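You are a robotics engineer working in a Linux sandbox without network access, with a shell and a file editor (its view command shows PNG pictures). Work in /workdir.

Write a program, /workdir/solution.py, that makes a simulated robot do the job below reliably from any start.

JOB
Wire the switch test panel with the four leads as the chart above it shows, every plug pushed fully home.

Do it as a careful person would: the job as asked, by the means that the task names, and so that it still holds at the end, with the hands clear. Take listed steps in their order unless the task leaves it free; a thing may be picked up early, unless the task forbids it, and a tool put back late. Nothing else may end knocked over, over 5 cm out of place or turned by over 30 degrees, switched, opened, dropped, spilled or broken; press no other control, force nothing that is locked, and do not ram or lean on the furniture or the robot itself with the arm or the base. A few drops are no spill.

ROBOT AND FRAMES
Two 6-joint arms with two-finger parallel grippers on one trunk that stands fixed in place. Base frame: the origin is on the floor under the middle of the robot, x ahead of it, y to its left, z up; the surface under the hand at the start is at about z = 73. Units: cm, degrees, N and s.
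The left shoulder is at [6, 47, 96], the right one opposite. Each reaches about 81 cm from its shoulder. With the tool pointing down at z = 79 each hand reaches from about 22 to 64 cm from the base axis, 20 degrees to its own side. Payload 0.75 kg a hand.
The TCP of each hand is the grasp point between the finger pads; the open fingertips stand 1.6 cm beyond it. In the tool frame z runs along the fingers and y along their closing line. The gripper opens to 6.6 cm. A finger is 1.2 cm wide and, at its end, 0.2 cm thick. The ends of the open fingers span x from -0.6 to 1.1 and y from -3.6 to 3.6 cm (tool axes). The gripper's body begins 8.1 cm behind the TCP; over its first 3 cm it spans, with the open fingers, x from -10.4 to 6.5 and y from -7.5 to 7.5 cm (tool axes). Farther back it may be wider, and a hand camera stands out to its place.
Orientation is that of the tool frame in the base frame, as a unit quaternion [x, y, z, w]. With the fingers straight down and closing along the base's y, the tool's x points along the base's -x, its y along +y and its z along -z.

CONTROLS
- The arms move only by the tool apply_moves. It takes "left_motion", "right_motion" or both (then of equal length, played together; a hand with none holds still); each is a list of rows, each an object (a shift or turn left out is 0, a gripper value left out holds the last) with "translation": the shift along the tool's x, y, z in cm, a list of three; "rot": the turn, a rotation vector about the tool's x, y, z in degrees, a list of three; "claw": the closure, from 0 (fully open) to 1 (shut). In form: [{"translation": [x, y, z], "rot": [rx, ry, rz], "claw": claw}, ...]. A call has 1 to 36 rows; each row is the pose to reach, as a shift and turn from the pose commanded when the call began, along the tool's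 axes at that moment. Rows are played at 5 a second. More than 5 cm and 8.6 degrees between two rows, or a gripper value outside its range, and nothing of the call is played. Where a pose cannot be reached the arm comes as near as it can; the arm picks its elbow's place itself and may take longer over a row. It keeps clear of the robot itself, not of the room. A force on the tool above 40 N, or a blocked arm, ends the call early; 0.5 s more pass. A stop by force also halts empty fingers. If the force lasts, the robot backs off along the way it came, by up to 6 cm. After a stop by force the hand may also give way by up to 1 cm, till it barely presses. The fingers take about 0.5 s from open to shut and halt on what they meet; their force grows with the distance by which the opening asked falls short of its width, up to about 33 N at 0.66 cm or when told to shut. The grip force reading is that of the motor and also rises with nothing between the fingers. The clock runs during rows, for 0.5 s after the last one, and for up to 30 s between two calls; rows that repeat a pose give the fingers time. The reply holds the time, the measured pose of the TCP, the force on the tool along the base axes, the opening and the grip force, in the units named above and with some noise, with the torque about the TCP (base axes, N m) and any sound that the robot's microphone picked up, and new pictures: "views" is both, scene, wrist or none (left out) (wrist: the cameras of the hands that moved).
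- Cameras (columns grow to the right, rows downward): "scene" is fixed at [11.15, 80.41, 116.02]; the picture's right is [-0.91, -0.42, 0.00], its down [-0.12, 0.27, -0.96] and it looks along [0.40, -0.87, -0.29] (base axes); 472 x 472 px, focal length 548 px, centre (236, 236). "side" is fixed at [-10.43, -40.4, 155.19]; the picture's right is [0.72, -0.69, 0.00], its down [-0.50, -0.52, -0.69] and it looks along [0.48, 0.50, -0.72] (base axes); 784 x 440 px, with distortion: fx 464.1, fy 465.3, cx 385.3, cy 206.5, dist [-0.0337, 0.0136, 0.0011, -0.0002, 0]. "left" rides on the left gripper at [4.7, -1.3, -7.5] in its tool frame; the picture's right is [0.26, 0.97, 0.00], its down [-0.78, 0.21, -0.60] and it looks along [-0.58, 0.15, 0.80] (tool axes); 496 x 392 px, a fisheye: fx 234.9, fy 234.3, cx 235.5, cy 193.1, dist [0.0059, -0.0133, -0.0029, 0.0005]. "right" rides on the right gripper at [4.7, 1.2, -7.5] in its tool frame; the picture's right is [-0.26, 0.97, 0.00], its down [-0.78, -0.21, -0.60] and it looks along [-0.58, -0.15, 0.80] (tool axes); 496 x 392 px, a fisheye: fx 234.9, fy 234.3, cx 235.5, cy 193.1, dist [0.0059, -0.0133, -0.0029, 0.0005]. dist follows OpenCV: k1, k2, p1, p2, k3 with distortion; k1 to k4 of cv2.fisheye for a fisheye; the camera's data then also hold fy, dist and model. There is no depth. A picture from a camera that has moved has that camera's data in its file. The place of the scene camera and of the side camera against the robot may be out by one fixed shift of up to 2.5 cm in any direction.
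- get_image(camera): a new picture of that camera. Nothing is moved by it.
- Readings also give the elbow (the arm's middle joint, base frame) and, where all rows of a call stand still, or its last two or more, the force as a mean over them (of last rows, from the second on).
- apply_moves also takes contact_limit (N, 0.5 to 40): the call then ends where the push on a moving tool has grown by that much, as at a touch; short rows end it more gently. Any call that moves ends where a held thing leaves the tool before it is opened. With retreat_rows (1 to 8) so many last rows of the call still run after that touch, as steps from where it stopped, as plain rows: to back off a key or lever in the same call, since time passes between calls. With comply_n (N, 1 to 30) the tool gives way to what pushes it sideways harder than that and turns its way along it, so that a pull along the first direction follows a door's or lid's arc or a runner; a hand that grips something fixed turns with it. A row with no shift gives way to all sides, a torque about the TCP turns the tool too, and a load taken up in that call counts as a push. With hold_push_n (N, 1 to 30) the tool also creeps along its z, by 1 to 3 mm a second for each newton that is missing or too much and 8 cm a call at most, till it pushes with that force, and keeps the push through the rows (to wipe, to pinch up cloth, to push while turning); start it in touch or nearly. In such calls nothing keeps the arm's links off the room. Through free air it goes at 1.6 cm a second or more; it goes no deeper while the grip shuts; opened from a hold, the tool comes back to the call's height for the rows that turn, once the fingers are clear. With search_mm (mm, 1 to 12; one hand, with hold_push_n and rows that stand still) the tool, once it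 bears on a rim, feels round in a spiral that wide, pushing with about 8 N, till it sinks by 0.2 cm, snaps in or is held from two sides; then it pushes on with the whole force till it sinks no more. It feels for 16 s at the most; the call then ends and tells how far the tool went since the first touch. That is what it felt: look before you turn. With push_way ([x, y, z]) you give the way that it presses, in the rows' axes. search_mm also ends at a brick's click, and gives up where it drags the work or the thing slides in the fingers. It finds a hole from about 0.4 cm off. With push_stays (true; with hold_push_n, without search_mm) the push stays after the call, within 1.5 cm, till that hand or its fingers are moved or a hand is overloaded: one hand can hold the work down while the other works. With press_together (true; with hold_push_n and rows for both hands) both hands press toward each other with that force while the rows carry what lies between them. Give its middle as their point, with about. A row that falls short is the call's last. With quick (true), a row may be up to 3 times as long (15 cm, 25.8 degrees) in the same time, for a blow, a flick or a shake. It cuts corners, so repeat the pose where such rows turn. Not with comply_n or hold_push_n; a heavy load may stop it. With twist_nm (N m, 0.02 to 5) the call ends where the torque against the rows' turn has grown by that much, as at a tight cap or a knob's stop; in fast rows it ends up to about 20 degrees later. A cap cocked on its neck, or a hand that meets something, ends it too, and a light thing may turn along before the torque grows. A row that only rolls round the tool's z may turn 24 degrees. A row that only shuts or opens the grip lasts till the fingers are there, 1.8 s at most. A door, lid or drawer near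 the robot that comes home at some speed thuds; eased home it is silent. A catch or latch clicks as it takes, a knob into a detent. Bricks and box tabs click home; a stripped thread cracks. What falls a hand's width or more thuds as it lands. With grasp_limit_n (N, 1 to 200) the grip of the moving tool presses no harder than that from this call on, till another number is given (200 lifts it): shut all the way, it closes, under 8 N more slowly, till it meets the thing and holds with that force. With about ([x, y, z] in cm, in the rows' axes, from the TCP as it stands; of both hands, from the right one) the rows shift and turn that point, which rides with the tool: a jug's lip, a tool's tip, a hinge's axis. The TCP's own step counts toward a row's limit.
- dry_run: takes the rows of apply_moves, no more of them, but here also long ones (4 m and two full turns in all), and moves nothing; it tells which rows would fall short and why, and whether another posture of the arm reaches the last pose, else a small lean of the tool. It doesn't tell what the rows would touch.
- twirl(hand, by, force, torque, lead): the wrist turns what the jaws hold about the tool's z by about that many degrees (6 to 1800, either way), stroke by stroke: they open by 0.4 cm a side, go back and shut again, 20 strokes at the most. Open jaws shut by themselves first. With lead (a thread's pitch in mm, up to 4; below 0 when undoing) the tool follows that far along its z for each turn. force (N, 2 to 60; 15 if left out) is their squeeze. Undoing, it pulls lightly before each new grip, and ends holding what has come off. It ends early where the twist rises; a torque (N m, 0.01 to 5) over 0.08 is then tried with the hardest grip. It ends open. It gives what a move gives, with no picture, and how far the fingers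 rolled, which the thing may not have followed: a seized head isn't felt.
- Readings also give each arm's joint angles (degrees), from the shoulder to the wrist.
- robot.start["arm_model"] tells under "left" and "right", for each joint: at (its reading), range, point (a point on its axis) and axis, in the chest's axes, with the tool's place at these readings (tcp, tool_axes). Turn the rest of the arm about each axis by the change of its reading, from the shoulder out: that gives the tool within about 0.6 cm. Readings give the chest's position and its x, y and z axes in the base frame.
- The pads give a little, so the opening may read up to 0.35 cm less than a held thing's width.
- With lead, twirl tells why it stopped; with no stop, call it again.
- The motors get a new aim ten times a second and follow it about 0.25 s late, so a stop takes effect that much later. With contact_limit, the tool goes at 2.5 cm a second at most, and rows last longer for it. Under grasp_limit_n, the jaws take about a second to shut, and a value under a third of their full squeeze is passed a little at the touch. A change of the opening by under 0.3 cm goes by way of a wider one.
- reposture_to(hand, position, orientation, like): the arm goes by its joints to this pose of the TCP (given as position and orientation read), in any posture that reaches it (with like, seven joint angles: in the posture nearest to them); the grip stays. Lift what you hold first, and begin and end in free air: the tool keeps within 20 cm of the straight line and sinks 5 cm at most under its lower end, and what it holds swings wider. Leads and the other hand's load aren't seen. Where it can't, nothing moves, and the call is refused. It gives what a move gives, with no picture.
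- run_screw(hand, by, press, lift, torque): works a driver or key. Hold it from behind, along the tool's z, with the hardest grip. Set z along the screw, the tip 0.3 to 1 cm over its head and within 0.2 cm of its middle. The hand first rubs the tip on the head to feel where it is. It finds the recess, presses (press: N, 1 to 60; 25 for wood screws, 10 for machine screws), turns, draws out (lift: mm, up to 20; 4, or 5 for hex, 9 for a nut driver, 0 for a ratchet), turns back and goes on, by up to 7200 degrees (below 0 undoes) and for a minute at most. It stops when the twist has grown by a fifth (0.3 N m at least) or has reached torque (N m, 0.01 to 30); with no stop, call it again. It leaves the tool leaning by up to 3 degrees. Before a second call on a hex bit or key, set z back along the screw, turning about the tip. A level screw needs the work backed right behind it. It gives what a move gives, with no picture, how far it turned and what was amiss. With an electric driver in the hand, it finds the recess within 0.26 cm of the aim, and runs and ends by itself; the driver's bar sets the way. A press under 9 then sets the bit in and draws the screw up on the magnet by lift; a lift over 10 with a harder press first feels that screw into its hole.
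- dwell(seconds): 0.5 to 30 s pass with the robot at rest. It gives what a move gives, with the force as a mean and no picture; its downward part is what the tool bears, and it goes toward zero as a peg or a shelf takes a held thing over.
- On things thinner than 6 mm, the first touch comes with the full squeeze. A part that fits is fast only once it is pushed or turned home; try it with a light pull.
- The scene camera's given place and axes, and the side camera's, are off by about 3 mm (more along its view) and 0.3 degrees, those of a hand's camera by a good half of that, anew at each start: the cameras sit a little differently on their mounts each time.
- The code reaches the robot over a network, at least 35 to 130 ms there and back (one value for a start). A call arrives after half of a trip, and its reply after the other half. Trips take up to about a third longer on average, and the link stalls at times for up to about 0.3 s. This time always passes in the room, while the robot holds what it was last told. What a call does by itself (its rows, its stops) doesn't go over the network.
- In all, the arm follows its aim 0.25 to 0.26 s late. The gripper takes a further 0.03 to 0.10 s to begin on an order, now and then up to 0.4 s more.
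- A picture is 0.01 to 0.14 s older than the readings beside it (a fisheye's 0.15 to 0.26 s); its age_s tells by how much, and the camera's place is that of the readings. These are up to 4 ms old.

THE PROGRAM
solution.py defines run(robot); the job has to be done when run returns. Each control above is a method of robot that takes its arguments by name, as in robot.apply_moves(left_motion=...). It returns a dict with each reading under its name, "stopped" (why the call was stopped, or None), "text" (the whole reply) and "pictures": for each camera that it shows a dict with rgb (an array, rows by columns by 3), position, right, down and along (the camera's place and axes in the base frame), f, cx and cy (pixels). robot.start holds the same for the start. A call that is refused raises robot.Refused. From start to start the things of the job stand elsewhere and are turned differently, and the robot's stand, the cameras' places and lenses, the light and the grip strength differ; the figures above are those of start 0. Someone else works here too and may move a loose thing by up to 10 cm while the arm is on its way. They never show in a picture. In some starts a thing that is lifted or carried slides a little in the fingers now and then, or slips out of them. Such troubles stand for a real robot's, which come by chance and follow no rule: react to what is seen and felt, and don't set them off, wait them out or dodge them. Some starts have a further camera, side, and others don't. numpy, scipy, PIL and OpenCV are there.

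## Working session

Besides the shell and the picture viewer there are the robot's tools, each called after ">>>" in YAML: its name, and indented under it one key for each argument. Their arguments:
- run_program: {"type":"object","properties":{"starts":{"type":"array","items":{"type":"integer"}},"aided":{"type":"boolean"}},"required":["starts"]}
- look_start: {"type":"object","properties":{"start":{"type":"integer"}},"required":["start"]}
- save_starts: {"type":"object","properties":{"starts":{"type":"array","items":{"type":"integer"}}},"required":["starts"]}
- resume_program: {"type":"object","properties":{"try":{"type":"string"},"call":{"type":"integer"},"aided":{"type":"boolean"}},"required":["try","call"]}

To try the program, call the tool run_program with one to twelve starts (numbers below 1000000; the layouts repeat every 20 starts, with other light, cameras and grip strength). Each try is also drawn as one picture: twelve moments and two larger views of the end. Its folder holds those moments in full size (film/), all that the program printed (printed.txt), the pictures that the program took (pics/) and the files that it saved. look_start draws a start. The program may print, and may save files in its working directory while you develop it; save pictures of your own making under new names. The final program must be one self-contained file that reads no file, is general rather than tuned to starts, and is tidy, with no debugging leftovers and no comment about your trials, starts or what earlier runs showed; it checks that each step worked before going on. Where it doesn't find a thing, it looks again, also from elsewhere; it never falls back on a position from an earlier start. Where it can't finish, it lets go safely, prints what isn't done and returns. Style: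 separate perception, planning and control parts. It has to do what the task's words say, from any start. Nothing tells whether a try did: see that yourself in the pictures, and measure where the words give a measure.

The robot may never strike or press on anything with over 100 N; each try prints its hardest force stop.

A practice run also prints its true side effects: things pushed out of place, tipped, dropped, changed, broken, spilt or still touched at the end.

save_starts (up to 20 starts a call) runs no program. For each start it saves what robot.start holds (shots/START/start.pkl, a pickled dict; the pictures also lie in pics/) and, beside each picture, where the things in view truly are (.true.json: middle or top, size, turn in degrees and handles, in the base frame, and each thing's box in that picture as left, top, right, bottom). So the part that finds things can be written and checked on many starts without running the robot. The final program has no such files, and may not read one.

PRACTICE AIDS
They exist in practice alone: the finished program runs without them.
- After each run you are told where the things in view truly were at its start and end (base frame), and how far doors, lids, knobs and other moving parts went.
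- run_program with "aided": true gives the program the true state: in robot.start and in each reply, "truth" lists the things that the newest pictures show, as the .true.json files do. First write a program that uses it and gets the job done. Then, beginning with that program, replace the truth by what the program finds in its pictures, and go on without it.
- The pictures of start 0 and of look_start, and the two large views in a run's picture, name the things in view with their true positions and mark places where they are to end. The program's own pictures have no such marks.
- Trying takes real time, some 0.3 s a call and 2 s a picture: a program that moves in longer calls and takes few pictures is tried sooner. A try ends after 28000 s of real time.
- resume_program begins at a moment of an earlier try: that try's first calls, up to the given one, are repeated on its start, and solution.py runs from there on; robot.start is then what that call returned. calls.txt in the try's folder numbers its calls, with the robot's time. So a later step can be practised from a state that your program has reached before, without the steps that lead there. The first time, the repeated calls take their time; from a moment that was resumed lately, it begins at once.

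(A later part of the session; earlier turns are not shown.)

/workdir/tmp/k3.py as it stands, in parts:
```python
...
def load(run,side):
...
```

```bash
cd /workdir; cat src/d_plugs.py src/f_kinematics.py
```

```text
# ======================================================================================
# Perception: the plugs
# ======================================================================================

MAT_POINTS = np.array([(x, y, 0.0) for x in np.arange(-24.0, -0.9, 1.0) for y in np.arange(-32.0, 32.1, 1.0)])


def ramp(values, low, high):
    return np.clip((values - low) / (high - low), 0.0, 1.0)


def mat_colour(view):
    """The mat's colour in this picture, which stands for the light and the camera's cast; None if unseen."""
    pixels = view.pixels(MAT_POINTS)
    seen = sample(view.clear, pixels) > 0.99
    return np.median(sample(view.image, pixels[seen]), axis=0) if seen.sum() > 20 else None


def colour_maps(view, mat):
    """For each lead's colour, how much each pixel looks like it (0 to 1)."""
    light = cv2.GaussianBlur(view.image, (0, 0), 0.5) / mat.astype(np.float32) + 0.03
    total = light.sum(axis=2)
    red, green, blue = np.moveaxis(light / total[..., None], 2, 0)
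    maps = {"red": ramp(red - green, 0.1, 0.42) * ramp(green - blue, 0.17, 0.1),
            "yellow": ramp(green - blue, 0.07, 0.2) * ramp(red - green, 0.34, 0.24),
            "blue": ramp(blue - red, 0.03, 0.17)}
    small = np.where(view.clear > 0.0, np.clip(total * 40.0, 0.0, 255.0), 110.0).astype(np.uint8)[::4, ::4]
    around = cv2.resize(cv2.medianBlur(small, 21), total.shape[::-1]) / 40.0 + 0.05
    maps["black"] = ramp(total / np.minimum(around, 3.6), 0.8, 0.42) * ramp(sum(maps.values()), 0.7, 0.2)
    return {colour: image.astype(np.float32) for colour, image in maps.items()}


def plug_outline(view, plug):
    """Points of the plug frame on the outline of body and neck, their pixels and outward normals."""
    solids = (PLUG_BODY, PLUG_NECK, PLUG_TAIL, PLUG_PIN)
    corners = [view.pixels(plug.out(solid)) for solid in solids]
    hulls = [cv2.convexHull(c.astype(np.float32), returnPoints=False).ravel() for c in corners]
    rims = [c[hull] for c, hull in zip(corners, hulls)]
    edges = [np.roll(rim, -1, axis=0) - rim for rim in rims]
    outward = [unit(edge + 1e-9)[:, ::-1] * [1.0, -1.0] for edge in edges]
    points, normals = [], []
    for index, count in ((0, 48), (1, 14)):
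        ends = np.r_[0.0, np.cumsum(np.linalg.norm(edges[index], axis=1))]
        places = np.interp((np.arange(count) + 0.5) / count * ends[-1], ends, np.arange(len(ends)))
        first, share = places.astype(int), (places % 1.0)[:, None]
        rim = solids[index][hulls[index]]
        found = rim[first] * (1.0 - share) + np.roll(rim, -1, axis=0)[first] * share
        pixels, free = view.pixels(plug.out(found)), np.ones(count, bool)
        for other in set(range(len(solids))) - {index}:
            free &= ((pixels[:, None] - rims[other]) * outward[other]).sum(axis=2).max(axis=1) > 0.5
        points.append(found[free])
        normals.append(outward[index][first[free]])
    points = np.vstack(points)
    return points, view.pixels(plug.out(points)), np.vstack(normals)


def pixels_per_cm(view, point):
    return view.focal[0] / np.linalg.norm(point - view.pose.p)


def likeness(view, image, plug, shifts):
    """How well the plug's shape, moved by each of `shifts` (pixels), lies on a colour map."""
    points, pixels, normals = plug_outline(view, plug)
    margin = 0.8 + 0.15 * pixels_per_cm(view, plug.p)
    rim = pixels + shifts[:, None]
    inner, outer = rim - margin * normals, rim + margin * normals
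    clear = sample(view.clear, inner) * sample(view.clear, outer)
    fall = clear * (sample(image, inner) - sample(image, outer))
    axis = np.diff(view.pixels(plug.out([(-PLUG_LENGTH, 0.0, 0.0), (0.0, 0.0, 0.0)])), axis=0)[0]
    left = normals @ [-axis[1], axis[0]] > 0.0
    flanks = [fall[:, half].sum(axis=1) / (0.7 * clear[:, half].sum(axis=1) + 0.3 * half.sum() + 1e-6)
              for half in (left, ~left)]

    def cover(xs, ys=(0.0,)):
        at = view.pixels(plug.out([[(x, y, 0.0) for y in ys] for x in xs])) + shifts[:, None, None]
        seen = sample(view.clear, at)
        return (seen * sample(image, at) + 0.4 * (1.0 - seen)).max(axis=2).mean(axis=1)

    core = cover([-0.5, -1.1, -1.8, -2.5, -3.3, -3.8])
    cable = cover([-4.4, -4.9, -5.4, -5.9], [-0.4, -0.2, 0.0, 0.2, 0.4]) - cover([2.0, 2.4, 2.8], [-0.2, 0.0, 0.2])
    return 0.3 * np.minimum(*flanks) + 0.3 * np.mean(flanks, axis=0) + 0.25 * core + 0.15 * cable


def shift_grid(reach, count):
    steps = np.linspace(-reach, reach, count)
    return np.array(list(itertools.product(steps, steps)))


def lying_plug(middle, yaw):
    return Pose(middle - about_z(yaw) @ PLUG_MIDDLE, about_z(yaw))


@dataclass
class Sighting:
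    """A plug's pose, its covariance in the plug's own axes, and how well the picture bears it out."""
    pose: Pose
    covariance: np.ndarray
    score: float = 0.0
    share: float = 0.0

    @property
    def middle(self):
        return self.pose.out(PLUG_MIDDLE)

    @property
    def yaw(self):
        return yaw_of(self.pose.R[:, 0])


def fit_plug(view, image, guess, covariance, reaches=(0.45, 0.3, 0.2, 0.15)):
    """Refine a guessed plug pose, known to within `covariance`, on the edges of its colour map."""
    prior, step, scale = np.linalg.inv(covariance), np.zeros(6), pixels_per_cm(view, guess.p)
    for reach in reaches:
        points, pixels, normals = plug_outline(view, guess.nudged(step))
        half = int(2.0 * max(reach * scale, 1.5)) + 4
        offsets = np.arange(-half, half + 1) / 2.0
        strip = pixels[:, None] + offsets[:, None] * normals[:, None]
        profile, clear = sample(image, strip), sample(view.clear, strip) > 0.99
        fall = (profile[:, :-6] - profile[:, 6:]) * (clear[:, :-6] & clear[:, 6:])
        best = 1 + np.argmax(fall[:, 1:-1] / (1.0 + 0.5 * (offsets[4:-4] / offsets[-4]) ** 2), axis=1)
        rows = np.arange(len(best))
        window = np.clip(best[:, None] + np.arange(-1, 7), 0, 2 * half - 1)
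        drop = np.maximum(-np.diff(profile, axis=1) * (clear[:, 1:] & clear[:, :-1]), 0.0)[rows[:, None], window] + 1e-6
        edge = pixels + ((drop * (offsets[window] + 0.25)).sum(axis=1) / drop.sum(axis=1))[:, None] * normals
        strength = ramp(fall[rows, best], 0.15, 0.55)
        tolerance = 0.4 + 0.2 * reach * scale
        for _ in range(4):
            errors = np.array([((view.pixels(guess.nudged(step + 1e-3 * e).out(points)) - edge) * normals).sum(axis=1)
                               for e in np.vstack([np.zeros(6), np.eye(6)])])
            error, slope = errors[0], (errors[1:] - errors[0]).T / 1e-3
            agreement = strength / (1.0 + (error / tolerance) ** 2)
            weight = agreement / (1.5 * tolerance) ** 2
            information = slope.T @ (weight[:, None] * slope) + prior
            step = step - np.linalg.solve(information, slope.T @ (weight * error) + prior @ step)
    seen = clear[:, half - 3] & clear[:, half + 3]
    return Sighting(guess.nudged(step), np.linalg.inv(information), agreement[seen].sum() / max(seen.sum(), 8), seen.mean())


def lying_spread(slide, yaw):
    """How a plug on the mat may differ from a guess: along and across the mat, and a little off it."""
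    return np.diag([slide, slide, 0.12, 3.0, 3.0, yaw]) ** 2


def plug_at(view, image, middle):
    """The lying plug that best explains a blob of colour."""
    centre, shifts = view.pixels(middle), shift_grid(1.0 * pixels_per_cm(view, middle), 9)
    trials = [(likeness(view, image, lying_plug(middle, yaw), shifts), yaw) for yaw in range(0, 360, 15)]
    scores, yaw = max(trials, key=lambda trial: trial[0].max())
    guess = lying_plug(view.on_level(centre + shifts[np.argmax(scores)], middle[2]), yaw)
    sighting = fit_plug(view, image, guess, lying_spread(0.6, 15.0))
    sighting.score = float(likeness(view, image, sighting.pose, np.zeros((1, 2)))[0])
    return sighting


PLAN_CELL = 0.2
PLAN = np.stack(np.meshgrid(np.arange(-42.0, -0.3, PLAN_CELL), np.arange(-48.0, 48.0, PLAN_CELL), [PLUG_HALF],
                            indexing="ij"), axis=-1)[:, :, 0]


def find_plugs(view, image, most=5):
    """All plugs of one colour map that lie on the bench in front of the panel, the likeliest first."""
    pixels = view.pixels(PLAN)
    near = np.linalg.norm(PLAN - view.pose.p, axis=-1) < min(48.0, 3.2 * view.pose.p[2])
    plan = sample(image * view.clear, pixels) * near
    blobs = cv2.GaussianBlur(plan, (0, 0), 0.45 / PLAN_CELL) - cv2.GaussianBlur(plan, (0, 0), 2.0 / PLAN_CELL)
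    blobs = cv2.GaussianBlur(blobs, (0, 0), 0.3 / PLAN_CELL)
    rows, columns = np.nonzero((blobs == ndimage.maximum_filter(blobs, int(2.2 / PLAN_CELL))) & (blobs > 0.27))
    order = np.argsort(-blobs[rows, columns])[:most]
    found = []
    for sighting in sorted((plug_at(view, image, middle) for middle in PLAN[rows, columns][order]), key=lambda s: -s.score):
        if sighting.score > 0.45 and all(np.linalg.norm(sighting.middle - other.middle) > 1.2 for other in found):
            found.append(sighting)
    return found


# ======================================================================================
# Planning: the arms' joints
# ======================================================================================

USED_JOINTS = [0, 1, 3, 4, 5, 6]
JOINT_MARGIN = 5.0


class Kinematics:
    """Swivel, shoulder, elbow and a three-axis wrist, sized from the robot's own arm model.

    As made it gives the poses that the robot reads; `placed` makes one for true poses in the panel frame.
    """

    def __init__(self, model, chest):
        point, at = np.array(model["point"]), np.array(model["at"])
        self.shoulder = point[1] + chest
        self.way = np.sign(model["axis"][0][2])
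        upper = point[3] - point[1]
        self.upper = np.linalg.norm(upper)
        self.crank = np.degrees(np.arccos(upper[2] / self.upper)) - at[1]
        self.fore = np.linalg.norm(point[5] - point[3])
        self.hand = np.linalg.norm(model["tcp"] - point[5])
        self.low, self.high = np.array(model["range"])[USED_JOINTS].T
        self.base, self.offsets, self.tip = Pose(), np.zeros(6), Pose()

    def placed(self, base, offsets, tip):
        other = copy.copy(self)
        other.base, other.offsets, other.tip = base, offsets, tip
        return other

    def links(self, q):
        """Elbow, wrist and the tool's pose."""
        q = q + self.offsets
        swivel = about_z(self.way * q[0])
        forearm = swivel @ about_y(q[1] + q[2])
        axes = forearm @ about_z(self.way * q[3]) @ about_y(q[4]) @ about_z(self.way * q[5])
        elbow = self.shoulder + self.upper * (swivel @ about_y(q[1] + self.crank))[:, 2]
        wrist = elbow + self.fore * forearm[:, 2]
        return self.base.out(elbow), self.base.out(wrist), self.base @ Pose(wrist + self.hand * axes[:, 2], axes) @ self.tip

    def tool(self, q):
        return self.links(q)[2]

    def slopes(self, q, point):
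        """How a point that rides with the tool moves, in cm per degree of each joint."""
        own = self.tool(q).into(point)
        return np.array([(self.tool(q + 1e-3 * e).out(own) - point) / 1e-3 for e in np.eye(6)]).T

    def reach(self, wrist):
        """The first three joints for a place of the wrist, or None."""
        v = self.base.into(wrist) - self.shoulder
        d = np.linalg.norm(v)
        if not 10.0 < d < self.upper + self.fore - 0.05:
            return None
        lean = np.degrees(np.arccos(v[2] / d))
        up = np.degrees(np.arccos((self.upper ** 2 + d ** 2 - self.fore ** 2) / (2.0 * self.upper * d)))
        down = np.degrees(np.arccos((self.fore ** 2 + d ** 2 - self.upper ** 2) / (2.0 * self.fore * d)))
        return np.array([self.way * yaw_of(v), lean - up - self.crank, up + down + self.crank]) - self.offsets[:3]

    def postures(self, tool):
        """Both wrist postures for a tool pose, whether within the joints' ranges or not."""
        flange = tool @ self.tip.inverse()
        arm = self.reach(flange.p - self.hand * flange.R[:, 2])
        if arm is None:
            return []
        swivel, shoulder, elbow = arm + self.offsets[:3]
        m = (self.base.R @ about_z(self.way * swivel) @ about_y(shoulder + elbow)).T @ flange.R
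        roll, spin = self.way * yaw_of(m[:, 2]), self.way * yaw_of([-m[2, 0], m[2, 1]])
        bend = np.degrees(np.arccos(np.clip(m[2, 2], -1.0, 1.0)))
        return [np.r_[arm, wrap(np.array(wrist) - self.offsets[3:])]
                for wrist in ([roll, bend, spin], [roll + 180.0, -bend, spin + 180.0])]

    def nearest(self, tool, q):
        """The posture for a tool pose that continues from q, or None."""
        options = [q + wrap(other - q) for other in self.postures(tool)]
        return min(options, key=lambda other: np.abs(other - q).sum(), default=None)

    def slack(self, q):
        """Degrees to the nearest end of a joint's range; a nearly straight elbow counts as an end."""
        return min((q - self.low).min(), (self.high - q).min(), q[2] - self.crank - 15.0)

    def line(self, q, goal):
        """Postures along the straight way of the tool from q to a pose; None if the joints can't follow it."""
        start = self.tool(q)
        step = start.step_to(goal)
        count = int(max(np.linalg.norm(step[:3]) / 1.0, np.linalg.norm(step[3:]) / 2.5)) + 1
        path = [q]
        for share in np.arange(1, count + 1) / count:
            nxt = self.nearest(start.nudged(step * share), path[-1])
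            if nxt is None or self.slack(nxt) < min(1.5, self.slack(q)) or np.abs(nxt - path[-1]).max() > 25.0:
                return None
            path.append(nxt)
        return path[1:]

    def swing(self, q, goal):
        """Postures from q to the posture `goal`: the wrist goes straight while its joints turn evenly."""
        a, b = self.links(q)[1], self.links(goal)[1]
        count = int(max(np.linalg.norm(b - a) / 1.0, np.abs(goal - q).max() / 3.0)) + 1
        arms = [self.reach(a + (b - a) * k / count) for k in range(1, count + 1)]
        if any(arm is None for arm in arms):
            return None
        return [np.r_[arm, (q + (goal - q) * k / count)[3:]] for k, arm in enumerate(arms, 1)]
```

```bash
cd /workdir; cat src/g_calibration.py src/h_arm.py src/i_hand.py; cat tmp/dev.py tmp/e4base.py tmp/e7.py tmp/e8.py tmp/show.py
```

```text
class Calibration:
    """A Kalman filter for the panel's place and, for each arm, its joints' errors and its camera's seat."""

    def __init__(self, kinematics, mounts, panel):
        self.kinematics, self.mounts = kinematics, mounts
        self.state = np.r_[panel.p, yaw_of(panel.R[:, 0]), np.zeros(24)]
        arm = [1.5, 1.0, 1.0, 3.0, 3.0, 3.0, 0.25, 0.25, 0.25, 0.4, 0.4, 0.4]
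        self.covariance = np.diag(np.r_[4.0, 4.0, 3.0, 8.0, arm, arm] ** 2.0)
        self.last_q = {}

    @staticmethod
    def part(side):
        return 4 + 12 * SIDES.index(side) + np.arange(12)

    def model(self, side, state=None):
        """Kinematics whose tool is the side's camera, in the panel frame."""
        state = self.state if state is None else state
        own = state[self.part(side)]
        base = Pose(state[:3], about_z(state[3])).inverse()
        return self.kinematics[side].placed(base, own[:6], self.mounts[side].nudged(own[6:]))

    def expect(self, side, q):
        """The camera's pose at a posture, and its slopes by the state."""
        pose = self.model(side).tool(q)
        slope = np.zeros((6, len(self.state)))
        for index in np.r_[np.arange(4), self.part(side)]:
            state = self.state + 1e-3 * np.eye(len(self.state))[index]
            slope[:, index] = pose.step_to(self.model(side, state).tool(q)) / 1e-3
        return pose, slope

    def predict(self, side, q):
        """The camera's pose at a new posture and its covariance.  Play in the joints shifts as they turn."""
        joints = self.part(side)[:6]
        travel = np.abs(q - self.last_q.get(side, q))
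        self.covariance[joints, joints] += travel * [2e-4, 4e-4, 4e-4, 2e-3, 2e-3, 2e-3]
        self.last_q[side] = q
        pose, slope = self.expect(side, q)
        return pose, slope @ self.covariance @ slope.T

    def update(self, side, q, fix):
        prior = self.state
        for _ in range(3):
            pose, slope = self.expect(side, q)
            noise = fix.covariance + spread(0.06, 0.15)
            gain = self.covariance @ slope.T @ np.linalg.inv(slope @ self.covariance @ slope.T + noise)
            self.state = prior + gain @ (pose.step_to(fix.pose) + slope @ (self.state - prior))
        self.covariance = self.covariance - gain @ slope @ self.covariance


# ======================================================================================
# Control: one soft arm
# ======================================================================================

FULL_OPENING = 6.6
MOST_ROWS = 36


class Friction:
    """Each joint trails its command by a dead band; this learns the bands and leads the command by them."""

    def __init__(self):
        self.band = np.array([[0.0, 0.14], [-0.4, 0.9], [0.1, 0.5], [0.0, 0.2], [0.0, 0.2], [0.0, 0.2]])
        self.doubt = np.array([np.diag([0.1 + half, 0.3 * half]) ** 2 for _, half in self.band])

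    def lead(self, lag, change):
        middle, half = self.band.T
        wanted = np.clip(lag + 25.0 * change, middle - half, middle + half)
        return np.where(np.abs(change) > 0.004, wanted, lag)

    def learn(self, lag, way, distance):
        """Take in the lags after a free move; `way` is +1 or -1 for the joints that were sliding at its end."""
        for joint, (band, doubt) in enumerate(zip(self.band, self.doubt)):
            doubt += np.diag([0.008, 0.002]) ** 2 * (1.0 + distance) ** 2
            if way[joint]:
                effect = np.array([1.0, way[joint]])
                gain = doubt @ effect / (effect @ doubt @ effect + (0.08 if joint < 3 else 0.2) ** 2)
                band += gain * (lag[joint] - effect @ band)
                band[1] = max(band[1], 0.03)
                doubt -= np.outer(gain, effect @ doubt)


class Arm:
    """Sends rows to one arm and keeps track of its readings and of the pose last commanded."""

    def __init__(self, robot, side):
        self.robot, self.side = robot, side
        self.kinematics = Kinematics(robot.start["arm_model"][side], np.array(robot.start["chest position"]))
        self.friction = Friction()
        self.take(robot.start)
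        self.command = self.tool

    def take(self, reply):
        side = self.side
        self.reply = reply
        self.tool = Pose(reply[f"{side}_position"], Rotation.from_quat(reply[f"{side}_orientation"]).as_matrix())
        joints = np.array(reply[f"{side}_joint angles"])[USED_JOINTS]
        exact = self.kinematics.nearest(self.tool, joints)
        self.q = exact if exact is not None and np.abs(exact - joints).max() < 1.5 else joints
        self.opening = reply[f"{side}_width"]
        self.force = np.array(reply[f"{side}_wrist_force"])

    def send(self, poses, opening=None, **options):
        """Play commanded poses as one call.  True if all of them were played."""
        rows = []
        for pose in poses:
            step = self.command.step_to(pose)
            rows.append({"translation": step[:3].tolist(), "rot": step[3:].tolist()})
            if opening is not None:
                rows[-1]["claw"] = float(np.clip(1.0 - opening / FULL_OPENING, 0.0, 1.0))
        self.take(self.robot.apply_moves(**{f"{self.side}_motion": rows}, **options))
        whole = not self.reply["stopped"] and "out of reach" not in self.reply["text"]
        self.command = poses[-1] if whole and "hold_push_n" not in options else self.tool
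        return whole

    def lag(self):
        commanded = self.kinematics.nearest(self.command, self.q)
        return np.zeros(6) if commanded is None else np.clip(commanded - self.q, -4.0, 4.0)

    def follow(self, path, pace=3.0, opening=None, rest=1, **options):
        """Go through a list of postures at up to `pace` cm a row.  True if nothing stopped the arm."""
        start, before, lag = self.q, self.q, self.lag()
        slid, poses, last, last_q = np.zeros(6), [], self.command, self.q
        for index, q in enumerate(path):
            change, before = q - before, q
            slid = np.where(slid * change < 0.0, 0.0, slid) + change
            lag = self.friction.lead(lag, change)
            pose = self.kinematics.tool(q + lag)
            step = last.step_to(pose)
            if (index == len(path) - 1 or np.linalg.norm(step[:3]) > pace - 1.0 or np.linalg.norm(step[3:]) > 4.0
                    or np.abs(q - last_q).max() > 8.0):
                pieces = int(max(np.linalg.norm(step[:3]) / max(pace, 0.4), np.linalg.norm(step[3:]) / 8.0)) + 1
                poses += [last.toward(pose, k / pieces) for k in range(1, pieces + 1)]
                last, last_q = pose, q
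        poses += [last] * rest
        for first in range(0, len(poses), MOST_ROWS):
            final = first + MOST_ROWS >= len(poses)
            extra = {key: value for key, value in options.items() if final or key != "views"}
            if not self.send(poses[first:first + MOST_ROWS], opening, **extra):
                return False
        moved = (np.abs(slid) > 0.3) & (np.abs(self.q - path[-1]) < 0.7 * np.abs(slid))
        self.friction.learn(self.lag(), np.sign(slid) * moved, np.linalg.norm((self.q - start)[:3]))
        return True

    def grip(self, opening, rows=3, **options):
        return self.send([self.command] * rows, opening, **options)


class Hand(Arm):
    """An arm with its camera.  Its poses are true ones in the panel frame, kept right by what it sees."""

    def __init__(self, robot, side, station):
        super().__init__(robot, side)
        self.station = station
        self.first_view = View(robot.start["pictures"][side])
        self.mount = self.tool.inverse() @ self.first_view.reported
        self.residual, self.mat, self.view, self.fix = Pose(), None, None, None

    def model(self):
        model = self.station.calibration.model(self.side)
        model.tip = model.tip @ self.residual @ self.mount.inverse()
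        return model

    def pose(self):
        return self.model().tool(self.q)

    def picture(self):
        if self.side not in self.reply["pictures"] or self.view is not None and self.view.reply is self.reply:
            self.send([self.command], views="wrist")
        self.view = View(self.reply["pictures"][self.side])
        self.view.reply = self.reply
        mask_own_hand(self.view, self.mount, self.opening)
        return self.view

    def look(self):
        """Take a picture, place it against the panel and bring the calibration up to date."""
        view, calibration = self.picture(), self.station.calibration
        guess, covariance = calibration.predict(self.side, self.q)
        self.fix = fit_camera(view, guess, 4.0 * covariance + spread(0.3, 0.7), self.station.taken)
        self.residual = Pose()
        if self.fix.good():
            calibration.update(self.side, self.q, self.fix)
            expected = calibration.model(self.side).tool(self.q)
            slack = spread(0.06, 0.15)
            step = slack @ np.linalg.solve(slack + self.fix.covariance, expected.step_to(self.fix.pose))
            self.residual = Pose().nudged(step)
        view.pose = self.pose() @ self.mount
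        mat = mat_colour(view)
        self.mat = self.mat if mat is None else mat
        view.maps = colour_maps(view, self.mat)
        return view


import pickle,time
np.set_printoptions(precision=2,suppress=True,linewidth=200)
LOG=[]; NOTES=open('notes.txt','w')
def note(*a): print('[%d]'%(len(LOG)-1),*a,file=NOTES,flush=True)
class Spy:
    def __init__(s,robot): s._r=robot; s.start=robot.start; s.Refused=robot.Refused; s.tag='start'; LOG.append(('start','both',{},None,robot.start))
    def apply_moves(s,**kw):
        r=s._r.apply_moves(**kw); side='left' if 'left_motion' in kw else 'right'
        LOG.append([s.tag,side,kw,None,r])
        extra=[l for l in r['text'].split('\n') if not l.startswith(('left_','right_','chest','clock','left joints','right joints','stops so far'))]
        if extra: note('   ',extra)
        return r
    def __getattr__(s,name):
        def f(**kw):
            r=getattr(s._r,name)(**kw); LOG.append([s.tag,name,kw,None,r]); return r
        return f
def dump(): pickle.dump(LOG,open('log.pkl','wb'))
def rv(R): return Rotation.from_matrix(R).as_rotvec(degrees=True)
def run(robot):
    robot=Spy(robot)
    try: main(robot)
    finally: dump()
class Station:
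    def __init__(self, robot):
        self.robot=robot; self.taken=set(); self.calibration=None
        self.hands={s:Hand(robot,s,self) for s in SIDES}
    def setup(self):
        fixes={}
        for s,sg in (('left',1),('right',-1)):
            h=self.hands[s]; h.follow(h.kinematics.line(h.q,Pose([30,sg*16,97],tool_axes(0,28))),rest=2,views='wrist')
            v=h.picture(); h.mount,_=fit_mount([h.first_view,v],h.mount,6.6); mask_own_hand(v,h.mount,6.6)
            fixes[s]=search_panel(v)
        h=self.hands['left']
        self.calibration=Calibration({s:h.kinematics for s,h in self.hands.items()},{s:h.mount for s,h in self.hands.items()},h.view.reported@fixes['left'].pose.inverse())
        for s,h in self.hands.items(): self.calibration.predict(s,h.q); self.calibration.update(s,h.q,fixes[s])
def go(h,pose,tag,opening=None,look=True,**kw):
    h.robot.tag=tag; K=h.model(); path=K.line(h.q,pose)
    if path is None:
        c=[q for q in K.postures(pose) if K.slack(q)>5]
        if not c: note(tag,'unreachable'); return False
        path=K.swing(h.q,min(c,key=lambda q:np.abs(q-h.q).sum()))
    h.follow(path,opening=opening,rest=2,**({'views':'wrist'} if look else {}),**kw)
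    if look: see(h)
    note(h.side,tag,pose.p,'err',h.pose().p-pose.p,rv(h.pose().R@pose.R.T),'F',h.force,'w',h.opening, (h.fix.dots,h.fix.lines,round(h.fix.score)) if look else '')
    return True
def see(h):
    v=h.look(); LOG[-1][3]=(v.pose.p,v.pose.R,h.mount.p,h.mount.R,h.mat); return v
def tr(h,colour):
    st=h.station.calibration.state; T=Pose(st[:3],about_z(st[3]))
    return [(T.into(t['centre']).round(2).tolist(),round(wrap(t['yaw']+90-st[3])),t['tilt']) for t in h.reply.get('truth',[]) if t['name']==colour+' plug']
GR=Pose([-2.3,0,1.3],tool_axes(0,40))
def track(h,colour,s,slide=0.6,yaw=8):
    n=fit_plug(h.view,h.view.maps[colour],s.pose,s.covariance+np.diag([.05,.1,.03,1,1,1])**2); note('  plug',n.middle,round(n.yaw,1),rv(about_z(-n.yaw)@n.pose.R)[:2],round(n.score,2),round(n.share,2)); return n
def pick(h,colour,s):
    g=lambda: lying_plug(np.r_[s.middle[:2],0.65],s.yaw)@GR
    go(h,g().shifted(-3*heading(s.yaw)+8*UP),'hover',3.4); s=track(h,colour,s)
    go(h,g().shifted(-1*heading(s.yaw)+2.2*UP),'near',3.4); s=track(h,colour,s,0.3,4)
    go(h,g().shifted(0.3*UP),'at',3.4); s=track(h,colour,s,0.3,4)
    go(h,g(),'at2',3.4); s=track(h,colour,s,0.3,4)
    h.robot.tag='shut'; h.grip(0.0,views='wrist'); see(h); note('shut',h.opening,h.force,h.reply[h.side+'_gripper_force'])
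    held=h.pose().inverse()@lying_plug(np.r_[s.middle[:2],0.65],s.yaw); note('held',held.p,rv(held.R))
    held.p[1]=0; pitch=np.degrees(np.arctan2(-held.R[2,0],held.R[0,0])); held.R=about_y(pitch)@np.diag([1,1,1.0]) if False else GR.inverse().R
    go(h,h.pose().shifted(5*UP),'lift')
    return held
def inhand(h,colour,held):
    n=fit_plug(h.view,h.view.maps[colour],h.pose()@held,np.diag([.3,.08,.2,2,5,1.5])**2)
    new=h.pose().inverse()@n.pose; note('  inhand',held.step_to(new),np.sqrt(np.diag(n.covariance)),round(n.score,2),round(n.share,2),'tip',n.pose.out([1.4,0,0]),tr(h,colour)); return new
KJ=np.array([130,125,220,60,120,20.])
def steppush(h,colour,held,k,fmax):
    K=h.model(); line=lambda s: K.nearest(Pose(SOCKETS[k]+[s,0,0])@held.inverse(),h.q)
    lam=h.lag(); F=0; I=np.zeros(6); last=None; h.robot.tag='in'
    for i in range(40):
        P=K.tool(h.q)@held; s=P.p[0]; J=K.slopes(h.q,P.p)
        ff=np.degrees(J[0]/100*180/np.pi/KJ)
        if last is not None:
            prog=s-last; F=max(0,F+np.clip((0.15-prog)/0.08,-2,2))
            I+=0.4*(line(s)-h.q)
        if F>fmax: break
        last=s; h.send([h.kinematics.tool(line(s+0.15)+lam+ff*F+I)],views='wrist')
        P=K.tool(h.q)@held; note(f'F {F:.1f}',P.p-SOCKETS[k],rv(P.R),h.force,'lag',h.lag()-lam,[t for t in tr(h,colour) if t[0][2]>3 and abs(t[0][1]-SOCKET_Y[k])<2])
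        if h.reply['stopped']: break
    note('ff',ff,J@ff)
    h.send([h.kinematics.tool(h.q+h.friction.band[:,0])]*2,views='wrist'); P=K.tool(h.q)@held; note('relax',P.p-SOCKETS[k],h.force,[t for t in tr(h,colour) if t[0][2]>3 and abs(t[0][1]-SOCKET_Y[k])<2])
def check(h,colour,k):
    s=fit_plug(h.view,h.view.maps[colour],Pose(SOCKETS[k]-[.1,0,0]),np.diag([.4,.03,.03,3,2,2])**2); note('  seated',s.pose.p,rv(s.pose.R),round(s.score,2),np.sqrt(s.covariance[0,0]).round(2),tr(h,colour))
def main(robot):
    S=Station(robot); S.setup(); L,R=S.hands['left'],S.hands['right']
    go(R,Pose([-24,-32,28],tool_axes(0,0)),'park')
    h=L
    for colour,k,fmax in (('yellow',2,22),('red',0,16)):
        go(h,Pose([-22,20 if colour=='yellow' else 6,22],tool_axes(0,0)),'survey',6.6)
        ps=find_plugs(h.view,h.view.maps[colour]); note([(p.middle,round(p.yaw),round(p.score,2)) for p in ps],tr(h,colour))
        ps=[p for p in ps if p.middle[0]<-3 and p.score>0.7]
        s=min(ps,key=lambda p:p.middle[1]) if colour=='yellow' else max(ps,key=lambda p:p.middle[1])
        held=pick(h,colour,s); inhand(h,colour,held)
        aim=lambda gap: Pose(SOCKETS[k]-[PIN_LENGTH+gap,0,0])@held.inverse()
        go(h,aim(5).shifted(1*UP),'front',look=False)
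        go(h,aim(2),'pre'); inhand(h,colour,held)
        go(h,aim(1.0),'pre2'); inhand(h,colour,held)
        go(h,aim(0.5),'pre3'); inhand(h,colour,held)
        steppush(h,colour,held,k,fmax)
        h.robot.tag='open'; h.grip(3.0,views='wrist'); see(h); check(h,colour,k)
        go(h,h.pose().shifted([-1.5,0,7]),'away'); check(h,colour,k)
        go(h,Pose(SOCKETS[k]+[-9,-2,9],tool_axes(-40,5)),'side',6.6); check(h,colour,k)
def main(robot):
    S=Station(robot); S.setup(); L,R=S.hands['left'],S.hands['right']
    go(L,Pose([-24,20,22],tool_axes(0,0)),'l0')
    go(R,Pose([-24,-18,24],tool_axes(30,20)),'r0')
    go(R,Pose([-22,-14,22],tool_axes(45,40)),'r1')
    go(R,Pose([-22,-14,22],tool_axes(75,50)),'r2')
    out=[]
    for yaw,tilt,op in ((0,0,6.6),(-45,0,3.0),(-90,0,1.2),(45,0,3.0),(90,0,3.0),(0,40,3.0)):
        go(L,Pose([-19,10,14],tool_axes(yaw,tilt)),'l',op)
        robot.tag='obs'; v=see(R); out.append((v.rgb,R.reply['pictures']['right'],v.pose.p,v.pose.R,L.pose().p,L.pose().R,L.opening,L.model().links(L.q)[:2]))
    pickle.dump(out,open('hand.pkl','wb'))
import pickle,cv2,numpy as np,sys
def grid(ims,n,out,k=1.0):
    ims=[cv2.resize(i,None,fx=k,fy=k,interpolation=cv2.INTER_CUBIC if k>1 else cv2.INTER_AREA) for i in ims]
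    h=max(i.shape[0] for i in ims); w=max(i.shape[1] for i in ims)
    o=np.zeros((h*((len(ims)+n-1)//n),w*min(n,len(ims)),3),np.uint8)
    for j,i in enumerate(ims): o[j//n*h:j//n*h+i.shape[0],j%n*w:j%n*w+i.shape[1]]=i
    cv2.imwrite(out,o)
if __name__=='__main__':
    LOG=pickle.load(open(sys.argv[1]+'/log.pkl','rb')); want=sys.argv[2].split(','); n=int(sys.argv[3]); k=float(sys.argv[4])
    ims=[]
    for tag,side,p,R,r in LOG:
        for c,pic in r['pictures'].items():
            if f'{tag}:{c}' in want or tag in want:
                im=pic['rgb'][:,:,::-1]
                im=(im[::-1,::-1] if c in('left','right') else im).copy()
                cv2.putText(im,tag+c[0],(5,20),0,.6,(0,0,255),1); ims.append(im)
    grid(ims,n,'tmp/z.png',k)
```

```bash
cd /workdir; ls shots/0 shots/0/pics; cat shots/0/pics/*side*.true.json | head -c 2500; echo; ls runs/009_start14 runs/008_start13; cat runs/008_start13/notes.txt | head -120
```

```text
shots/0:
pics
start.pkl

shots/0/pics:
000_left.json
000_left.png
000_left.true.json
000_right.json
000_right.png
000_right.true.json
000_scene.json
000_scene.png
000_scene.true.json
000_side.json
000_side.png
000_side.true.json
{"time_s": 0.0, "things": [{"name": "red test lead", "centre": [31.7, -7.7, 73.3], "corners": [[40.0, -7.0, 73.6], [27.6, -3.6, 73.2], [25.9, -8.2, 73.2], [37.8, -13.4, 73.6]], "top_z": 73.6, "box": [390, 266, 460, 313]}, {"name": "red plug", "centre": [42.5, -7.8, 73.6], "size": [1.3, 1.3, 5.6], "yaw": -109.0, "tilt": 90, "foot_top_z": [73.0, 74.3], "box": [444, 257, 466, 269]}, {"name": "red plug", "centre": [40.3, -14.3, 73.6], "size": [1.3, 1.3, 5.6], "yaw": -109.0, "tilt": 90, "foot_top_z": [73.0, 74.3], "box": [459, 281, 483, 293]}, {"name": "yellow test lead", "centre": [36.2, 24.8, 73.3], "corners":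 [[44.5, 24.1, 73.6], [42.3, 30.5, 73.6], [30.8, 26.0, 73.2], [32.1, 20.6, 73.2]], "top_z": 73.6, "box": [315, 177, 364, 219]}, {"name": "yellow plug", "centre": [44.8, 31.3, 73.6], "size": [1.3, 1.3, 5.6], "yaw": -71.0, "tilt": 90, "foot_top_z": [73.0, 74.3], "box": [340, 164, 352, 178]}, {"name": "yellow plug", "centre": [47.0, 24.9, 73.6], "size": [1.3, 1.3, 5.6], "yaw": -71.0, "tilt": 90, "foot_top_z": [73.0, 74.3], "box": [363, 172, 374, 187]}, {"name": "blue test lead", "centre": [32.5, -28.1, 73.3], "corners": [[40.9, -28.6, 73.6], [38.5, -22.2, 73.6], [26.8, -27.5, 73.2], [28.1, -32.2, 73.2]], "top_z": 73.6, "box": [478, 317, 524, 392]}, {"name": "blue plug", "centre": [40.9, -21.3, 73.6], "size": [1.3, 1.3, 5.6], "yaw": -69.0, "tilt": 90, "foot_top_z": [73.0, 74.3], "box": [495, 299, 504, 317]}, {"name": "blue plug", "centre": [43.3, -27.7, 73.6], "size": [1.3, 1.3, 5.6], "yaw": -69.0, "tilt": 90, "foot_top_z": [73.0, 74.3]}, {"name": "black test lead", "centre": [24.2, -1.1, 73.3], "corners": [[32.6, -0.9, 73.6], [29.8, 5.0, 73.6], [18.8, -0.7, 73.2], [20.7, -5.6, 73.2]], "top_z": 73.6, "box": [353, 261, 400, 317]}, {"name": "black plug", "centre": [32.1, 6.1, 73.6], "size": [1.3, 1.3, 5.6], "yaw": -65.0, "tilt": 90, "foot_top_z": [73.0, 74.3], "box": [370, 243, 381, 262]}, {"name": "black plug", "centre": [35.0, 0.1, 73.6], "size": [1.3, 1.3, 5.6], "yaw": -68.0, "tilt": 90, "foot_top_z": [73.0, 74.3], "box": [398, 251, 409, 271]}]}
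runs/008_start13:
calls.txt
film
film.png
log.pkl
notes.txt
pics
printed.txt
solution.py

runs/009_start14:
calls.txt
film
film.png
hand.pkl
log.pkl
notes.txt
pics
printed.txt
solution.py
[3] right park [-24. -32.  28.] err [-0.34 -0.35  0.03] [ 1.11 -1.28 -0.46] F [-0.4  0.8 -7.7] w 6.61 (2, 20, 13)
[4] left survey [-22.  20.  22.] err [ 0.27 -0.17  0.49] [-1.14  0.2  -0.48] F [-9.   8.4 -2.1] w 6.61 (5, 54, 42)
[4] [(array([-14.11,  17.29,   0.67]), -40, 0.98), (array([-9.71, 22.51,  0.65]), -40, 0.94)] [([-9.64, 22.52, 0.63], -40, 90), ([-14.04, 17.22, 0.63], -40, 90)]
[5] left hover [-16.94  19.68   9.95] err [ 0.13 -0.34  0.04] [-0.37  0.36  0.  ] F [ 1.3 -3.7  6.3] w 3.4 (6, 31, 35)
[5]   plug [-14.18  17.22   0.82] -39.5 [-1.34  0.78] 0.9 1.0
[6] left near [-15.49  18.3    4.15] err [-0.08 -0.07 -0.04] [-0.07  0.38  0.05] F [-5.8  6.7  6.9] w 3.4 (6, 23, 31)
[6]   plug [-14.17  17.19   0.78] -39.1 [-1.15  0.36] 0.93 1.0
[7] left at [-14.71  17.63   2.25] err [-0.2   0.04 -0.1 ] [ 0.03  0.29 -0.28] F [-6.1  5.2  8. ] w 3.4 (5, 20, 26)
[7]   plug [-14.16  17.17   0.72] -38.8 [-0.7 -0.2] 0.88 1.0
[8] left at2 [-14.71  17.61   1.95] err [ 0.09 -0.03  0.03] [-0.2  -0.25  0.07] F [-5.5  6.1  7.3] w 3.4 (5, 20, 26)
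[8]   plug [-14.17  17.16   0.71] -38.6 [-0.29 -0.07] 0.87 1.0
[9] shut 1.17 [-6.   4.7  4.2] 33.1
[9] held [-0.78  0.    2.44] [  -0.03 -139.66    0.2 ]
[10] left lift [-14.61  17.52   7.  ] err [ 0.08 -0.08 -0.21] [-0.22  0.17 -0.42] F [  6.2  -7.1 -10.2] w 1.17 (2, 15, 13)
[10]   inhand [ 0.09  0.    0.09  0.15 -1.33 -0.38] [0.19 0.05 0.07 1.95 2.22 1.03] 0.87 0.33 tip [-11.7   15.12   5.57] [([-9.49, 22.52, 0.92], -40, 90), ([-13.9, 17.23, 5.62], -39, 90)]
[11] left front [-8.57 10.    7.36] err [-0.08  0.24 -0.15] [0.62 0.3  0.12] F [-6.9 10.1  4.5] w 1.17 
[12] left pre [-5.57 10.    6.36] err [-0.09 -0.01  0.02] [ 0.39 -0.07 -0.6 ] F [-9.4  9.   5.7] w 1.17 (1, 43, 26)
[12]   inhand [ 0.12 -0.01  0.1   0.07 -0.06 -0.25] [0.21 0.06 0.08 1.96 2.18 1.1 ] 0.83 0.31 tip [-1.97  9.94  5.12] [([-8.95, 22.33, 1.03], 25, 90), ([-4.85, 10.23, 5.43], 0, 90)]
[13] left pre2 [-4.57 10.    6.36] err [-0.04  0.16 -0.01] [-0.22  0.25  0.27] F [-7.4  8.1  4.3] w 1.17 (1, 46, 28)
[13]   inhand [ 0.05 -0.01  0.12  0.04  0.22 -0.25] [0.21 0.06 0.08 1.97 2.19 1.11] 0.8 0.31 tip [-1.   10.16  5.09] [([-8.84, 22.34, 1.05], 28, 90), ([-3.75, 10.44, 5.45], 1, 90)]
[14] left pre3 [-4.07 10.    6.36] err [-0.12 -0.03 -0.04] [-0.28  0.1   0.34] F [-8.8 11.1  3.3] w 1.17 (0, 48, 26)
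[14]   inhand [ 0.02 -0.02  0.17  0.01 -0.34 -0.  ] [0.21 0.06 0.08 1.97 2.31 1.14] 0.62 0.32 tip [-0.6   9.97  5.14] [([-8.84, 22.44, 1.06], 30, 90), ([-3.34, 10.24, 5.46], 1, 90)]
[15] F 0.0 [-1.85  0.13 -0.12] [ 0.13 -0.04  0.24] [-6.6  6.   4.8] lag [ 0.03 -0.13 -0.05  0.29  0.13 -0.4 ] [([-3.14, 10.34, 5.36], 0, 90)]
[16] F 0.0 [-1.64  0.01  0.04] [ 0.12 -0.2  -0.15] [-9.6 10.6  4.7] lag [ 0.02 -0.05 -0.06  0.51  0.03 -0.31] [([-2.94, 10.24, 5.56], 0, 90)]
[17] F 0.0 [-1.39  0.03 -0.05] [ 0.2  -0.07 -0.12] [-9.8  8.7  4.4] lag [ 0.06 -0.19  0.07  0.43  0.08 -0.11] [([-2.74, 10.24, 5.46], 0, 90)]
[18] F 0.0 [-1.18  0.08 -0.11] [ 0.28  0.36 -0.1 ] [-11.2  12.1   4.6] lag [ 0.15 -0.21  0.19 -0.39  0.18  0.8 ] [([-2.54, 10.34, 5.36], 0, 89)]
[19] F 0.0 [-0.99  0.06 -0.12] [-0.02  0.35  0.04] [-13.6  11.8   6.9] lag [ 0.19 -0.2   0.12 -0.56  0.03  0.75] [([-2.34, 10.34, 5.36], 0, 89)]
[20] F 0.0 [-0.81  0.04 -0.15] [-0.1   0.14  0.25] [-13.   13.7   4.6] lag [ 0.16 -0.32  0.15 -0.33  0.08  0.26] [([-2.14, 10.34, 5.36], 0, 90)]
[21] F 0.0 [-0.66  0.06 -0.13] [-0.04  0.14  0.38] [-15.3  15.7   5.5] lag [ 0.11 -0.37  0.19 -0.4   0.27  0.11] [([-2.04, 10.34, 5.36], 1, 90)]
[22] F 0.0 [-0.61  0.04 -0.14] [-0.08  0.14  0.49] [-17.1  16.2   6.7] lag [ 0.01 -0.39  0.11 -0.38  0.41 -0.27] [([-1.94, 10.34, 5.36], 1, 90)]
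[23] F 1.2 [-0.56  0.05 -0.14] [0.1  0.23 0.3 ] [-15.8  12.    6. ] lag [-0.17 -0.56  0.18 -0.82  0.55  0.12] [([-1.84, 10.34, 5.36], 0, 90)]
[24] F 2.5 [-0.5   0.08 -0.14] [0.31 0.23 0.01] [-14.4   8.4   5.2] lag [-0.32 -0.68  0.13 -1.06  0.6   0.54] [([-1.84, 10.34, 5.36], 0, 90)]
[25] F 3.6 [-0.47  0.09 -0.14] [ 0.49  0.22 -0.17] [-21.2  14.7   4.6] lag [-0.49 -0.78  0.06 -1.27  0.71  0.93] [([-1.84, 10.34, 5.36], 0, 90)]
[26] F 5.1 [-0.41  0.08 -0.16] [-0.02  0.22  0.26] [-16.    6.9   3.1] lag [-0.67 -0.96  0.03 -1.53  0.66  0.59] [([-1.74, 10.34, 5.36], 1, 90)]
[27] F 6.3 [-0.38  0.09 -0.15] [ 0.2   0.22 -0.03] [-22.8  14.8   3.3] lag [-0.83 -1.05 -0.11 -1.7   0.65  0.89] [([-1.74, 10.34, 5.36], 0, 90)]
[28] F 7.8 [-0.3   0.1  -0.14] [ 0.17 -0.03  0.08] [-18.3  10.    1. ] lag [-1.05 -1.25 -0.19 -1.44  0.68  0.48] [([-1.64, 10.34, 5.36], 0, 90)]
[29] F 8.7 [-0.22  0.1  -0.11] [ 0.09 -0.03 -0.07] [-19.7  11.7  -0.3] lag [-1.13 -1.22 -0.45 -1.32  0.49  0.37] [([-1.54, 10.34, 5.36], 0, 90)]
[30]     ['heard: snap']
[30] F 9.6 [ 0.    0.12 -0.09] [ 0.19 -0.05 -0.4 ] [-21.   10.7  -0.1] lag [-1.06 -1.34 -0.47 -1.34  0.21  0.84] [([-1.34, 10.34, 5.46], 0, 89)]
[31] F 8.7 [ 0.03  0.11 -0.11] [-0.15  0.09  0.21] [-32.2  20.5   3.6] lag [-1.06 -1.14 -0.77 -1.21  0.26  0.1 ] [([-1.34, 10.34, 5.46], 0, 89)]
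[32] F 10.2 [ 0.03  0.12 -0.11] [-0.02  0.3   0.13] [-30.1  17.6   3.1] lag [-1.23 -1.24 -0.82 -1.83  0.33  0.59] [([-1.34, 10.34, 5.46], 0, 88)]
[33]     ['stopped in row 1 (left hand): the force on the tool passed its limit at 40 N (the readings are from after the stop); the commanded pose is now the measured one']
[33] F 12.0 [-0.01  0.07 -0.08] [-0.01  0.2   0.49] [-2.5  2.1  0.2] lag [ 0.26 -0.95  0.85  0.5   0.22  0.26] [([-1.34, 10.34, 5.46], 1, 89)]
[33] ff [-0.16 -0.06 -0.06 -0.09  0.   -0.  ] [0.15 0.09 0.11]
[34] relax [ 0.    0.07 -0.09] [-3.  -1.3  1.1] [([-1.34, 10.34, 5.46], 1, 89)]
[35]   seated [ 0.12 10.01  5.02] [-0.47  0.15  0.12] 0.64 0.11 [([-8.59, 22.43, 1.06], 37, 90), ([-1.3, 10.32, 5.36], 1, 89)]
[36] left away [-3.56  9.9  13.35] err [ 0.26  0.14 -0.02] [-0.05 -0.03 -0.14] F [ 11.3 -11.2  -5.6] w 2.99 (5, 76, 57)
[36]   seated [ 0.11 10.    5.01] [-2.05 -0.16 -0.01] 0.63 0.08 [([-8.55, 22.44, 1.08], 37, 90), ([-1.27, 10.33, 5.38], 1, 89)]
[37]     ['stopped in row 4 (left hand): the force on the tool passed its limit at 58 N (the readings are from after the stop); the commanded pose is now the measured one']
[37] left side [-9.  8. 14.] err [7.13 0.46 0.87] [-20.47 -35.9   41.08] F [-1.9  0.4  0.4] w 6.57 (6, 61, 48)
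[37]   seated [ 0.17 10.01  5.01] [-1.31 -0.02 -0.35] 0.69 0.06 [([-8.59, 22.49, 1.06], 37, 90), ([-1.3, 10.38, 5.36], 1, 89)]
[38]     ['stopped in row 4 (left hand): the force on the tool passed its limit at 52 N (the readings are from after the stop); the commanded pose is now the measured one']
[38] left survey [-22.   6.  22.] err [20.33  2.28 -6.89] [-10.04 -44.87   8.45] F [-3.3  2.6  0.7] w 6.58 (6, 55, 44)
[38] [] [([-15.0, 0.54, 0.99], -3, 90), ([-15.31, -5.96, 0.99], -3, 90)]
```

View /workdir/start0/pics/000_side.png

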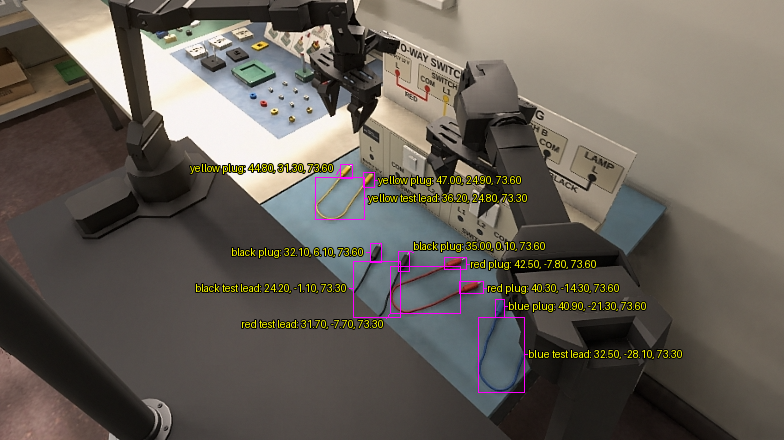

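```bash
cd /workdir; python3 - <<'E'
import json,glob
for s in (0,1,2):
    names=set()
    for f in glob.glob(f'shots/{s}/pics/*.true.json'):
        for t in json.load(open(f))['things']: names.add(t['name'])
    print(s,names)
E
cat tmp/pl.py; cat tmp/k4.py; cat tmp/p1.py; cat runs/008_start13/printed.txt | head -20; cat start0/pics/000_left.json
```

```text
0 {'black plug', 'black test lead', 'yellow plug', 'red test lead', 'blue plug', 'yellow test lead', 'red plug', 'blue test lead'}
1 {'black plug', 'black test lead', 'yellow plug', 'red test lead', 'blue plug', 'yellow test lead', 'red plug', 'blue test lead'}
2 {'black plug', 'black test lead', 'yellow plug', 'red test lead', 'blue plug', 'yellow test lead', 'red plug', 'blue test lead'}
import pickle
from lib import *
from show import grid
ims=[]
for s in (0,6,10,17):
    st=pickle.load(open(f'../shots/{s}/start.pkl','rb'))
    for cam in ('scene','side','left'):
        if cam not in st['pictures']: ims.append(np.zeros((10,10,3),np.uint8)); continue
        p=st['pictures'][cam]; im=p['rgb'][:,:,::-1]; im=(255*(im/255.)**.6).astype(np.uint8).copy()
        R=np.column_stack([p['right'],p['down'],p['along']])
        def proj(P):
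            if cam=='left': return View(p).pixels(P)
            q=(P-p['position'])@R; ok=q[:,2]>3; q=q[ok]; return q[:,:2]/q[:,2:]*p['f']+[p['cx'],p['cy']]
        for x,z,c in ((20,83,(0,0,255)),(16,83,(0,255,255)),(20,73,(0,255,0)),(16,73,(255,0,0))):
            for u in proj(np.array([(x,y,z) for y in np.arange(-60,60,2.)])): cv2.circle(im,tuple(np.clip(u,-9,999).round().astype(int)),1,c,-1)
        if cam=='left': im=im[::-1,::-1]
        if cam=='side': im=im[:,100:600]
        ims.append(cv2.resize(im,None,fx=390/im.shape[0],fy=390/im.shape[0]))
grid(ims,3,'z.png')
from k1 import *
run='007_start13'
st=pickle.load(open(f'/workdir/runs/{run}/log.pkl','rb'))[0][4]
O=pickle.load(open(f'/workdir/runs/{run}/k.pkl','rb'))
for side in SIDES:
    K=Kinematics(st['arm_model'][side],np.array(st['chest position'])); o=[x for x in O if x[0]==side]
    lag=np.array([x[1]-x[2] for x in o]); W=np.array([np.r_[x[3],x[4]] for x in o]); J=jac(K,o[0][2]); print(o[0][2])
    for l,x,w in list(zip(lag,o,W))[:14]: print(l.round(2),(x[2]-o[0][2]).round(2),w)
    A=np.c_[np.radians(lag),np.ones(len(lag))]; c=np.linalg.lstsq(A,W,rcond=None)[0]; print('dW/dlag'); print(c[:6].T.round(0)); print('res',(A@c-W).std(0),W.std(0)); print('-Jv^T dF/dlag'); print((-J[:3].T@c[:6,:3].T).round(0)); print('JinvT'); print(np.linalg.inv(J).T.round(2))
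import pickle,sys,time
from lib import *
from show import grid
np.set_printoptions(precision=2,suppress=True,linewidth=200)
run=sys.argv[1]
out,state=pickle.load(open(f'views_{run}.pkl','rb'))
T=Pose(state[:3],about_z(state[3]))
truth=[t for t in pickle.load(open(f'/workdir/runs/{run}/log.pkl','rb'))[0][4]['truth'] if 'plug' in t['name']]
ims=[]; R=[]
for tag,side,v,r in out:
    if tag[0] not in 'shp': continue
    t0=time.time(); maps=colour_maps(v,mat_colour(v)); im=cv2.resize(v.rgb[:,:,::-1],None,fx=2,fy=2,interpolation=cv2.INTER_CUBIC)
    for c in COLOURS:
        for s in find_plugs(v,maps[c]):
            tt=[t for t in truth if t['name'].startswith(c)]
            mid=T.out(s.pose.out([-1.2,0,0])); t=min(tt,key=lambda t:np.linalg.norm(mid-t['centre']))
            e=mid-t['centre']; ey=wrap(s.yaw+state[3]-t['yaw']-90)
            R.append((tag,side,c,truth.index(t),s,e,ey,np.linalg.norm(v.pose.p-s.middle)))
            for p in plug_outline(v,s.pose)[1]: cv2.circle(im,tuple((p*2+.5).round().astype(int)),1,(0,255,0),-1)
    ims.append(im[::-1,::-1][300:].copy())
print(time.time()-t0)
for k in range(len(truth)):
    rr=[r for r in R if r[3]==k]; ok=[r for r in rr if np.linalg.norm(r[5])<2 and abs(r[6])<30]
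    E=np.array([np.r_[r[5],r[6],r[4].score] for r in ok])
    print(truth[k]['name'],len(ok),'mean',E.mean(0),'sd',E.std(0),'minscore',E[:,4].min().round(2))
    for r in rr:
        if not any(r is o for o in ok): print('    BAD',r[:3],r[4].middle,round(r[6]),round(r[4].score,2),round(r[4].share,2),round(r[7]))
grid(ims[:8],2,'z.png',0.9)
Traceback (most recent call last):
  File "solution.py", line 928, in run
    try: main(robot)
         ~~~~^^^^^^^
  File "solution.py", line 1001, in main
    s=min(ps,key=lambda p:p.middle[1]) if colour=='yellow' else max(ps,key=lambda p:p.middle[1])
                                                                ~~~^^^^^^^^^^^^^^^^^^^^^^^^^^^^^
ValueError: max() iterable argument is empty
{"position": [27.87, 12.7, 113.05], "right": [-0.2557, 0.9667, 0.0135], "down": [0.781, 0.1983, 0.5921], "along": [0.5697, 0.1619, -0.8057], "f": 234.9, "cx": 235.5, "cy": 193.1, "fy": 234.3, "dist": [0.0059, -0.0133, -0.0029, 0.0005], "model": "fisheye", "age_s": 0.203}
```

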